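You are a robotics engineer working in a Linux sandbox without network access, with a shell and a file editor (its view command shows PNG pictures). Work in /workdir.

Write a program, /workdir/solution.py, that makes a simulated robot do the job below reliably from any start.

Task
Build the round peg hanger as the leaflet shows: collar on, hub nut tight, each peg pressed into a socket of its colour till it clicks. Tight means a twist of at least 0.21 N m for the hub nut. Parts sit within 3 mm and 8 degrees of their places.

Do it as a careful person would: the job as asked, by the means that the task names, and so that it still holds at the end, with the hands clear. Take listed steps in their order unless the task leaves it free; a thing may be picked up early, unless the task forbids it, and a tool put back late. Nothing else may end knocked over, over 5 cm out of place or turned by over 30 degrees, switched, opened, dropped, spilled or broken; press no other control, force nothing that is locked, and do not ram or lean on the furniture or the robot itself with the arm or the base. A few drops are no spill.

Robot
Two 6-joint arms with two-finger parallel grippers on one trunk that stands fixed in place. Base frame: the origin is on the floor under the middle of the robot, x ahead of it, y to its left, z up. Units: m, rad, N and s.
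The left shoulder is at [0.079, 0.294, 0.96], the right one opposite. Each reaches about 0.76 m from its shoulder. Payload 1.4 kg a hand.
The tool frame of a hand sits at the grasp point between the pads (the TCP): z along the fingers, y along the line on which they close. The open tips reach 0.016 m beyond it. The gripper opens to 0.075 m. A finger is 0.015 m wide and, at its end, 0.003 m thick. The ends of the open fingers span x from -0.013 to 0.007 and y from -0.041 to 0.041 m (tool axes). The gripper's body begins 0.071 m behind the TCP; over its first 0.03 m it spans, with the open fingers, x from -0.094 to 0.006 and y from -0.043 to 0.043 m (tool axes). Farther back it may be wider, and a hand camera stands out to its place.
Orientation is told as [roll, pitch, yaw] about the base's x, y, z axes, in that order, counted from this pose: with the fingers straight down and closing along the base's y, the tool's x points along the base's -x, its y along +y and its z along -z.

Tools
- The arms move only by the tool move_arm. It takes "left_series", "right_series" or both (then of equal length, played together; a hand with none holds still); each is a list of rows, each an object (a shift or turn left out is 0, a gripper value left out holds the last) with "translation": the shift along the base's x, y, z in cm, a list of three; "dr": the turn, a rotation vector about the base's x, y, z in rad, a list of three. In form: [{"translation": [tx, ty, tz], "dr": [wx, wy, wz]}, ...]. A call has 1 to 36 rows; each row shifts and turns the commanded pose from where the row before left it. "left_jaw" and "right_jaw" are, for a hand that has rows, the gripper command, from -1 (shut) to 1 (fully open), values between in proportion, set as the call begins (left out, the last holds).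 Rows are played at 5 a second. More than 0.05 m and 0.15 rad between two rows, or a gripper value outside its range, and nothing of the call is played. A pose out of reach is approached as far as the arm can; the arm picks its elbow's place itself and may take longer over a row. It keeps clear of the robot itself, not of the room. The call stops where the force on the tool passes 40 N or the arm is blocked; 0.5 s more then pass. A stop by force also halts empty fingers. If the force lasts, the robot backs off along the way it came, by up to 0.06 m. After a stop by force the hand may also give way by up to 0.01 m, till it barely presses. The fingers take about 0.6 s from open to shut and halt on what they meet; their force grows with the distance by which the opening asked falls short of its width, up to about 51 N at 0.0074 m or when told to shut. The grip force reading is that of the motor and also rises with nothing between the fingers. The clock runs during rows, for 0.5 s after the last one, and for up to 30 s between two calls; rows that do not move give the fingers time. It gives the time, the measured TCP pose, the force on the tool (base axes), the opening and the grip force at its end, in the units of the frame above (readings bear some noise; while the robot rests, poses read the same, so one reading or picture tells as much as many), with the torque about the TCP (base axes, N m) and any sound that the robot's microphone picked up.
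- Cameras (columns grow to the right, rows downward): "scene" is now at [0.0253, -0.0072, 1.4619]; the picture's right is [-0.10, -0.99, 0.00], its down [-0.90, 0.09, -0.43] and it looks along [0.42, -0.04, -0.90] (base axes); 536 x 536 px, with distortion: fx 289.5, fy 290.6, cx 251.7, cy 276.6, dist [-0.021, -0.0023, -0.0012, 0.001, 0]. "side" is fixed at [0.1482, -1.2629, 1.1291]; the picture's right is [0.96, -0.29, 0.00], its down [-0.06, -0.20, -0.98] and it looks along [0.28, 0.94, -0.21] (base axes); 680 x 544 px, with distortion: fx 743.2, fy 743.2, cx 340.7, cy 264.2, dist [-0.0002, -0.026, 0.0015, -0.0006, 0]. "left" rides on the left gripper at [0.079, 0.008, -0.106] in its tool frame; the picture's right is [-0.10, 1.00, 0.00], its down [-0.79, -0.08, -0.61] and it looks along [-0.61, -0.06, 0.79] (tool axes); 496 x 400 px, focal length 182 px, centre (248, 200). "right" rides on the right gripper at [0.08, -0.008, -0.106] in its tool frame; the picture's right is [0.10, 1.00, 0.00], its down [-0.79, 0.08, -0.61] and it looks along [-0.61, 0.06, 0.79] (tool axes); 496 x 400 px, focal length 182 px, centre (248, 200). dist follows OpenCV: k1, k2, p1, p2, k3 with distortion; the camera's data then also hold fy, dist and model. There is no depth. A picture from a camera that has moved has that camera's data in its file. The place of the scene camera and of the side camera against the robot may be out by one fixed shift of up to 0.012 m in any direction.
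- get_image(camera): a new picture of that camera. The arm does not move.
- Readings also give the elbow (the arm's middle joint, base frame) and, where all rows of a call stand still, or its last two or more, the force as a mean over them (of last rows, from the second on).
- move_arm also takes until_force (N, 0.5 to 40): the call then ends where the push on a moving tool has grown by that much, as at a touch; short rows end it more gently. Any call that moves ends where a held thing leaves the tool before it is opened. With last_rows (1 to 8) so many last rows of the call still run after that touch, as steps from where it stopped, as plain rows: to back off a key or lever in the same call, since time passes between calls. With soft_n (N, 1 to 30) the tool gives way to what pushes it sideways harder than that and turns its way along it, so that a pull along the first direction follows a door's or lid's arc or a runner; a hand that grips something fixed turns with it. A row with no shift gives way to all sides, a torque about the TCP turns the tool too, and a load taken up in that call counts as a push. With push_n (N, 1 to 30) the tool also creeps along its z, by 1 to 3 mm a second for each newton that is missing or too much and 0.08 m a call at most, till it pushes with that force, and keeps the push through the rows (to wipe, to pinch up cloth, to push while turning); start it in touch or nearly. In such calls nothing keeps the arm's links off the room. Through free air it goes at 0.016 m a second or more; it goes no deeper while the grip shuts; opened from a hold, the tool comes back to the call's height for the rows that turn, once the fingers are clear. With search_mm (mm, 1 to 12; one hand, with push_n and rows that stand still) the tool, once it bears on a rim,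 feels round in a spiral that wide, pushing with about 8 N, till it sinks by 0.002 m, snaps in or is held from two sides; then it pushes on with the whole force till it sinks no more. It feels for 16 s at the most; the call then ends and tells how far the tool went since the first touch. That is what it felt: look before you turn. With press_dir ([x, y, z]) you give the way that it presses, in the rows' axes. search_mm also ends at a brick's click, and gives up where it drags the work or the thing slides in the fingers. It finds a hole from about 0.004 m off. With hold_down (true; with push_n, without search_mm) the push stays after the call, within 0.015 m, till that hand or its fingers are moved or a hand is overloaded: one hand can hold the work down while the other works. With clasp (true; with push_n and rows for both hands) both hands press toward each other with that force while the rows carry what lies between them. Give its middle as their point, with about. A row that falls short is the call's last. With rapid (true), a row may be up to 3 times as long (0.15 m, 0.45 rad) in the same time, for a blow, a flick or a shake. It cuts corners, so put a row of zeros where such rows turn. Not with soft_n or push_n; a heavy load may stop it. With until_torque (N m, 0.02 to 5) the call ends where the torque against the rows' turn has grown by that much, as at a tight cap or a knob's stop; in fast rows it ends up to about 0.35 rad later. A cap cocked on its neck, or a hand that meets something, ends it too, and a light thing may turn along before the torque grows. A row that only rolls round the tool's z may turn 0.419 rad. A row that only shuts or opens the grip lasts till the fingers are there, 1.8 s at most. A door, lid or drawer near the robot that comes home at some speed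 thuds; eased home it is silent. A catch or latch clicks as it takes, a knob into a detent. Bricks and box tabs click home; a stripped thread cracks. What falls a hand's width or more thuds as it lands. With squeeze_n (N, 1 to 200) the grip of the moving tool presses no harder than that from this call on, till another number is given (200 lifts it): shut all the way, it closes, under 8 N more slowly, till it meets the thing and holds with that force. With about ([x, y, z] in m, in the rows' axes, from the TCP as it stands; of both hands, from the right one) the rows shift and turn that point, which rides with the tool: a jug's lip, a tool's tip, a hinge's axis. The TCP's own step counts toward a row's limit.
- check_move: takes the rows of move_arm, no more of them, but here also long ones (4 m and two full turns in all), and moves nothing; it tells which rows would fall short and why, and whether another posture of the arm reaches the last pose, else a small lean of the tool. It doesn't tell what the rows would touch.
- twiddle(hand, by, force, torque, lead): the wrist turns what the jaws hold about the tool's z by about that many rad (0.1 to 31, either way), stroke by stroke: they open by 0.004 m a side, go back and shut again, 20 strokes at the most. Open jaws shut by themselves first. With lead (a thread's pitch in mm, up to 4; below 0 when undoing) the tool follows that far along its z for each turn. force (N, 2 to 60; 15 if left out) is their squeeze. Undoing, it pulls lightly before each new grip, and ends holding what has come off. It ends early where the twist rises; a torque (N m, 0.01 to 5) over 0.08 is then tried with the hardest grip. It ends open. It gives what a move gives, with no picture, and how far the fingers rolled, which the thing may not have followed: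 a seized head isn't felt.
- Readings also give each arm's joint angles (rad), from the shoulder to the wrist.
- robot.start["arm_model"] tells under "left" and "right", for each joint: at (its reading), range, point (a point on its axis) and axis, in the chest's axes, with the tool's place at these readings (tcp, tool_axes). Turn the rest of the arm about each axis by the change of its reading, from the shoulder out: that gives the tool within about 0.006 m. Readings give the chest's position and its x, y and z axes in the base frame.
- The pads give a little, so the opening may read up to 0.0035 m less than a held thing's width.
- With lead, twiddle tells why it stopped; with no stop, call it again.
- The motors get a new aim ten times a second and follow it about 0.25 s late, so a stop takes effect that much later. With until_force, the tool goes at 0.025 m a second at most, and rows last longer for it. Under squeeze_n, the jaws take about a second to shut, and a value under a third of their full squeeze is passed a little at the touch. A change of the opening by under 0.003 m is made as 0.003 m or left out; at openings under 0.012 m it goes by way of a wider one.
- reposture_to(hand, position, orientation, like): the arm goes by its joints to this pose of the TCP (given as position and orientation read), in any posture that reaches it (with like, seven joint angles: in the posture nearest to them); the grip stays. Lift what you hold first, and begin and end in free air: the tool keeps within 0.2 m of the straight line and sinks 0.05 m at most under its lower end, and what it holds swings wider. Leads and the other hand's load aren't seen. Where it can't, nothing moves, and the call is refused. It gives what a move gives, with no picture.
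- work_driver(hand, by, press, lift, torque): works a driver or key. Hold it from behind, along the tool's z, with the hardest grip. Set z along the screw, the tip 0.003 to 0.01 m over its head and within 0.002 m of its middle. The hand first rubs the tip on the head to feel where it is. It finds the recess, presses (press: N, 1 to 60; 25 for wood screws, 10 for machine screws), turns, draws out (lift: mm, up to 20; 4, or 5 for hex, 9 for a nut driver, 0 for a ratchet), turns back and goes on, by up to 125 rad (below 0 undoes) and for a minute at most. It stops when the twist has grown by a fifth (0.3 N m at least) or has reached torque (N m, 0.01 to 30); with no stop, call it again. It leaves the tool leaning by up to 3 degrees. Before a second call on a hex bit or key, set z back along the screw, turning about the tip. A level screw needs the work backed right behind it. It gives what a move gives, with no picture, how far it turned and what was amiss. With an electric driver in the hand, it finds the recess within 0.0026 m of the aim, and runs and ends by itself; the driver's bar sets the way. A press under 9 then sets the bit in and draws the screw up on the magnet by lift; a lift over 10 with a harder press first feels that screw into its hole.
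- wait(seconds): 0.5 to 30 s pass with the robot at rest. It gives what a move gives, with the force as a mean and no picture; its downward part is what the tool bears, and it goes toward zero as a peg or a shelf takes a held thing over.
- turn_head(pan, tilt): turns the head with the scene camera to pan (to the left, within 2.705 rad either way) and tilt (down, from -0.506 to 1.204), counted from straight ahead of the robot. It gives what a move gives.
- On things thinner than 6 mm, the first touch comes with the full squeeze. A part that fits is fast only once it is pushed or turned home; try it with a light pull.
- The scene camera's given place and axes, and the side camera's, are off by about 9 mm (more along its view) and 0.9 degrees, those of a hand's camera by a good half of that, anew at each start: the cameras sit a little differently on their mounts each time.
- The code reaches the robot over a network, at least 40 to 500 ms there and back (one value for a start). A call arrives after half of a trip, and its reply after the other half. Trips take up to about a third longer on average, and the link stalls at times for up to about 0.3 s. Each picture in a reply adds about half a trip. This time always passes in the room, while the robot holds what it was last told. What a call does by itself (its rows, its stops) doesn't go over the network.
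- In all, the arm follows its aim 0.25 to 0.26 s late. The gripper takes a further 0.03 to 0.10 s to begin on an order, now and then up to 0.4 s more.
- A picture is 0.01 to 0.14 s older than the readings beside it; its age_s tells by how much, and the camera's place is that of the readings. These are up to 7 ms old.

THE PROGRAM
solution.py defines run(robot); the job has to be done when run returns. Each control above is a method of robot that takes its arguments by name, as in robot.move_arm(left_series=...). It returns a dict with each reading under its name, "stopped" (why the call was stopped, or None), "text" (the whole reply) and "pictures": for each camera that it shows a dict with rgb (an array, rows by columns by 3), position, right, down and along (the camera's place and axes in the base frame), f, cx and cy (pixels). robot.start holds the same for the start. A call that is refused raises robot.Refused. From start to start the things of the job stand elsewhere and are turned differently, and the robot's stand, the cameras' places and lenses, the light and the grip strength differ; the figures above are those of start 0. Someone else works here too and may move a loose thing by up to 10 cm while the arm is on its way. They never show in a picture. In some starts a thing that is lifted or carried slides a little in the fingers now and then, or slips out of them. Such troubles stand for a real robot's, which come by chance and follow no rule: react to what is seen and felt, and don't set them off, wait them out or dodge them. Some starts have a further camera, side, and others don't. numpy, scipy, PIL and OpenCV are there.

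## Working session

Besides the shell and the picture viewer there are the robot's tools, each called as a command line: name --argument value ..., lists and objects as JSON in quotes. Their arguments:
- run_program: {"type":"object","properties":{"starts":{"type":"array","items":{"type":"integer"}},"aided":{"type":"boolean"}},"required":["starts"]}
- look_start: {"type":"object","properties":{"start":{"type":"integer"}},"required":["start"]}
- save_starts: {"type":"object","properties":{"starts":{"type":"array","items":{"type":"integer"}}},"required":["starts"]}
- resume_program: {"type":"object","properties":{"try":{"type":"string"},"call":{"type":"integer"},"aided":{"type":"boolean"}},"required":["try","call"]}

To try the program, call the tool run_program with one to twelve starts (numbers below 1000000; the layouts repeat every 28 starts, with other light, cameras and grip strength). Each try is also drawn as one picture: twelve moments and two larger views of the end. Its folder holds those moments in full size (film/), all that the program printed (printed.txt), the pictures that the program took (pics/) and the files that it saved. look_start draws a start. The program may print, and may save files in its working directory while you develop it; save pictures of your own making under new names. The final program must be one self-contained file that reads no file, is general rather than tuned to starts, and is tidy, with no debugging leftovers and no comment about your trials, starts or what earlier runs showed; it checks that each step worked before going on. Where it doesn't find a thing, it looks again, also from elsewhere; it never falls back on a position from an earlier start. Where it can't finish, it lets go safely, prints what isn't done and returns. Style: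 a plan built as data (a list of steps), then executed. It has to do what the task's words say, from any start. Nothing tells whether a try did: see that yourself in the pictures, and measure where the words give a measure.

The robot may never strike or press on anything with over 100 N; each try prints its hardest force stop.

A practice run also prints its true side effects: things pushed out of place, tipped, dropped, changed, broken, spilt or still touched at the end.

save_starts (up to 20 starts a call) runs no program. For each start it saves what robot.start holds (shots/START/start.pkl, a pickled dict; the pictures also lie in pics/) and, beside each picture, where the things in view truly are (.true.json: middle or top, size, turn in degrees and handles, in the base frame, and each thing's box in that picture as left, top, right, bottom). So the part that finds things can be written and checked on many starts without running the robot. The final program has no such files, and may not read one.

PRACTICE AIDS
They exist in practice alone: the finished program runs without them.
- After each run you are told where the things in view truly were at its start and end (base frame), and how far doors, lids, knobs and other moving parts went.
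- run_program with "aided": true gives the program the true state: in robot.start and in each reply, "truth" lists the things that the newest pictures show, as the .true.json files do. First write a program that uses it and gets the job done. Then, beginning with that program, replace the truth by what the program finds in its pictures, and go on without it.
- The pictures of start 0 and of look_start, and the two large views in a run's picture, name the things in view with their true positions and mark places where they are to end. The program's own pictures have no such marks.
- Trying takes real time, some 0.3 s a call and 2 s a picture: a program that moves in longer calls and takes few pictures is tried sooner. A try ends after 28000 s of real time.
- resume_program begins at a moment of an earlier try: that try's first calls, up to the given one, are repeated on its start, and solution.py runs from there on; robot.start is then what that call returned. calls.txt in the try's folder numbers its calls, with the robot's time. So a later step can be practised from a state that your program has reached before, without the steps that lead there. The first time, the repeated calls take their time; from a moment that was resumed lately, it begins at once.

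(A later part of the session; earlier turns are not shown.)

View /workdir/v/ends0.png

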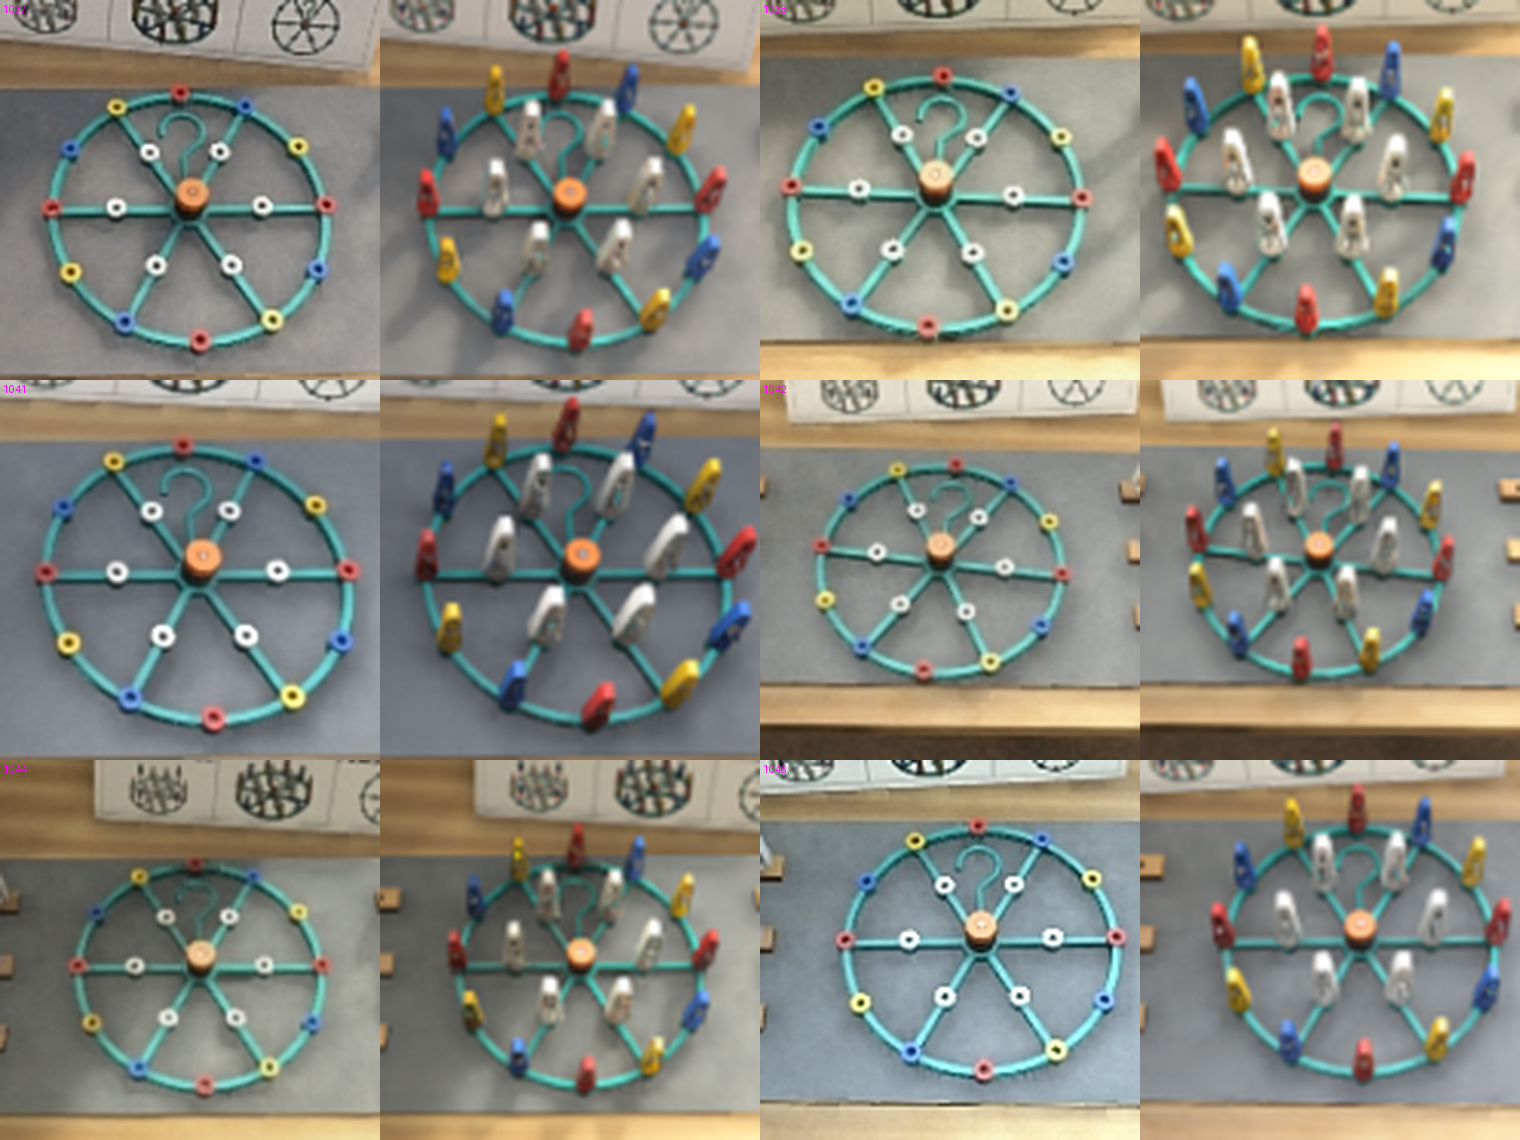

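View /workdir/v/ends1.png

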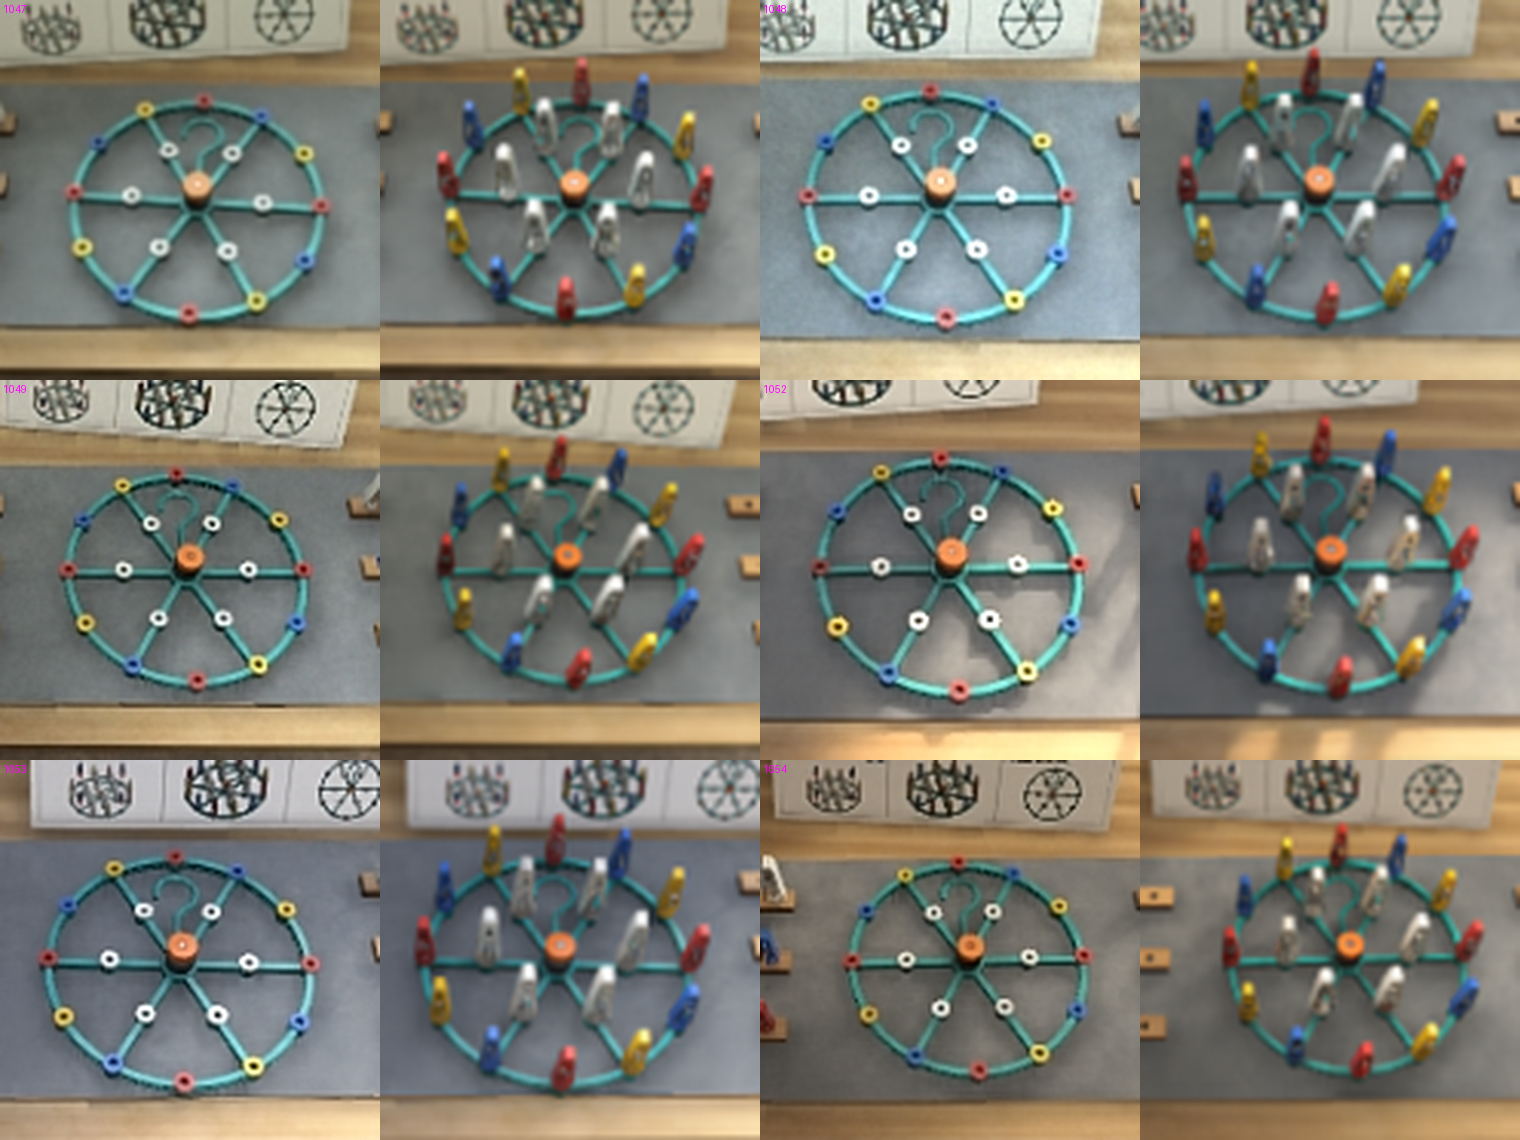

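```bash
cd /workdir && cmp solution.py runs/034_start1037/solution.py && echo same-as-tested; grep -n -i -E "open\(|pickle|truth|imwrite|\.save\(|debug|\bnote\(|\blog\(|trial|earlier run|start [0-9]|TODO" solution.py; grep -n "print(" solution.py; grep -n "^import\|^from" solution.py; sed -n 1846,1875p solution.py; grep -n -i "def tighten" -A48 solution.py; grep -h -i -E "stop" runs/034_start1042/calls.txt runs/034_start1049/calls.txt runs/034_start1052/calls.txt runs/034_start1053/calls.txt | head
```

```text
same-as-tested
378:        self.look = np.dstack([(r - g) / (total + 0.15), (r + g - 2 * b) / (2 * total + 0.3), 0.2 * np.log(total / 3)])
1864:            print('%s: %s' % (name, trouble))
1873:            print('Not done: ' + ', '.join(name for name, _, _ in PLAN[number:]))
1875:    print('The hanger is built.')
6:import copy
7:import itertools
8:from collections import namedtuple
9:from contextlib import suppress
10:from functools import partial
11:from operator import attrgetter
13:import cv2
14:import numpy as np
15:from numpy.linalg import inv, norm
16:from scipy.optimize import linear_sum_assignment
17:from scipy.spatial import cKDTree
18:from scipy.spatial.transform import Rotation
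         ('collar on', Job.mount, ('collar', 1)),
         ('hub nut on', Job.mount, ('nut', 1)),
         ('hub nut tight', Job.tighten, ())]
        + [('%s peg %d' % (colour, count), Job.mount, (colour, count))
           for colour in COLOURS for count in range(1, 1 + sum(name == colour for name, _ in SOCKETS))]
        + [('hands clear', Job.park, ())])
ATTEMPTS = 8


def attempt(job, name, step, arguments):
    """Does a step, with a fresh start after each trouble. Tells whether it got done."""
    for tries in range(ATTEMPTS):
        try:
            if tries:
                job.recover()
            step(job, *arguments)
            return True
        except (Trouble, job.robot.Refused) as trouble:
            print('%s: %s' % (name, trouble))
    return False


def run(robot):
    job = Job(robot)
    for number, entry in enumerate(PLAN):
        if not attempt(job, *entry):
            attempt(job, 'letting go', Job.give_up, ())
            print('Not done: ' + ', '.join(name for name, _, _ in PLAN[number:]))
            return
    print('The hanger is built.')
1758:    def tighten(self):
1759-        """Screws the nut down stroke by stroke. The hand bears down, so that the wheel does not turn along, and steers it home."""
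1760-        nut = next(part for part in self.work.parts if part.kind == 'nut')
1761-        arm, hold, first, last = self.longest_stroke(nut)
1762-        axis, home = inv(hold)[:3, 3], self.work.bench[:3, 3] + [np.clip(0.2 * (EASY_X - self.work.bench[0, 3]), -MAT_RIM, MAT_RIM), 0, 0]
1763-
1764-        def at(headings, sink=0.0):
1765-            return shift(self.work.where(nut)[:3, 3]) @ up(-sink * THREAD_PITCH / (2 * np.pi)) @ rz(headings) @ hold
1766-
1767-        def sweep(start, end):
1768-            return np.linspace(start, end, int(abs(end - start) / 0.13) + 2)[1:]
1769-        self.aimed_at = at(first)
1770-        self.fly(arm, self.raised(arm, at(first)), nut.shape.opening)
1771-        for gap in (0.025, 0.002):
1772-            self.look(arm)
1773-            arm.travel([up(gap) @ at(first)], step=DESCENT)
1774-        heading = first
1775-        for _ in range(60):
1776-            sight = self.look(arm, nut)
1777-            if sight.support(2) > 0.3:
1778-                nut.pose = sight.poses[2]
1779-            free = (nut.pose[2, 3] - SNUG_Z - 0.0004) / THREAD_PITCH * 2 * np.pi
1780-            back = np.clip(home - self.work.where(nut)[:3, 3], -0.002, 0.002) * [1, 1, 0] * (free > 0.3)
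1781-            closing = at(heading)[:3, 1]
1782-            pull = closing * (closing @ back)
1783-            arm.settle(shift(pull) @ at(heading), axis)
1784-            arm.grip()
1785-            if not nut.shape.widths[0] < arm.width < nut.shape.widths[1]:
1786-                raise Trouble('the fingers missed the nut')
1787-            start, twists = heading, [0.0]
1788-            if free > 0.3:
1789-                headings = sweep(start, max(start - free, last))
1790-                arm.press(shift(pull + np.outer((start - headings) / (first - last), back)) @ at(headings, start - headings), 5.0, axis)
1791-                heading = headings[-1]
1792-            for heading in sweep(heading, last) if free <= 0.3 else ():
1793-                arm.press([at(heading, start - heading)], 8 + 12 * np.clip(twists[-1], 0, 0.5), axis)
1794-                twists.append(arm.twist_felt() - IDLE_TWIST)
1795-                if min(twists[-2:]) > TIGHT_TWIST or min(twists[-4:]) > SLIP_TWIST:
1796-                    arm.let_go(nut.shape.opening)
1797-                    self.slide_wheel(arm, nut, home)
1798-                    arm.travel([up(0.03) @ arm.tool()], step=0.02)
1799-                    self.look_from_above()
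1800-                    return
1801-            arm.let_go(nut.shape.opening)
1802-            arm.glide(arm.motors(at(sweep(heading, first), start - heading))[0])
1803-            nut.pose = up((heading - start) * THREAD_PITCH / (2 * np.pi)) @ nut.pose
1804-            heading = first
1805-        raise Trouble('the nut does not get tight')
1806-
```

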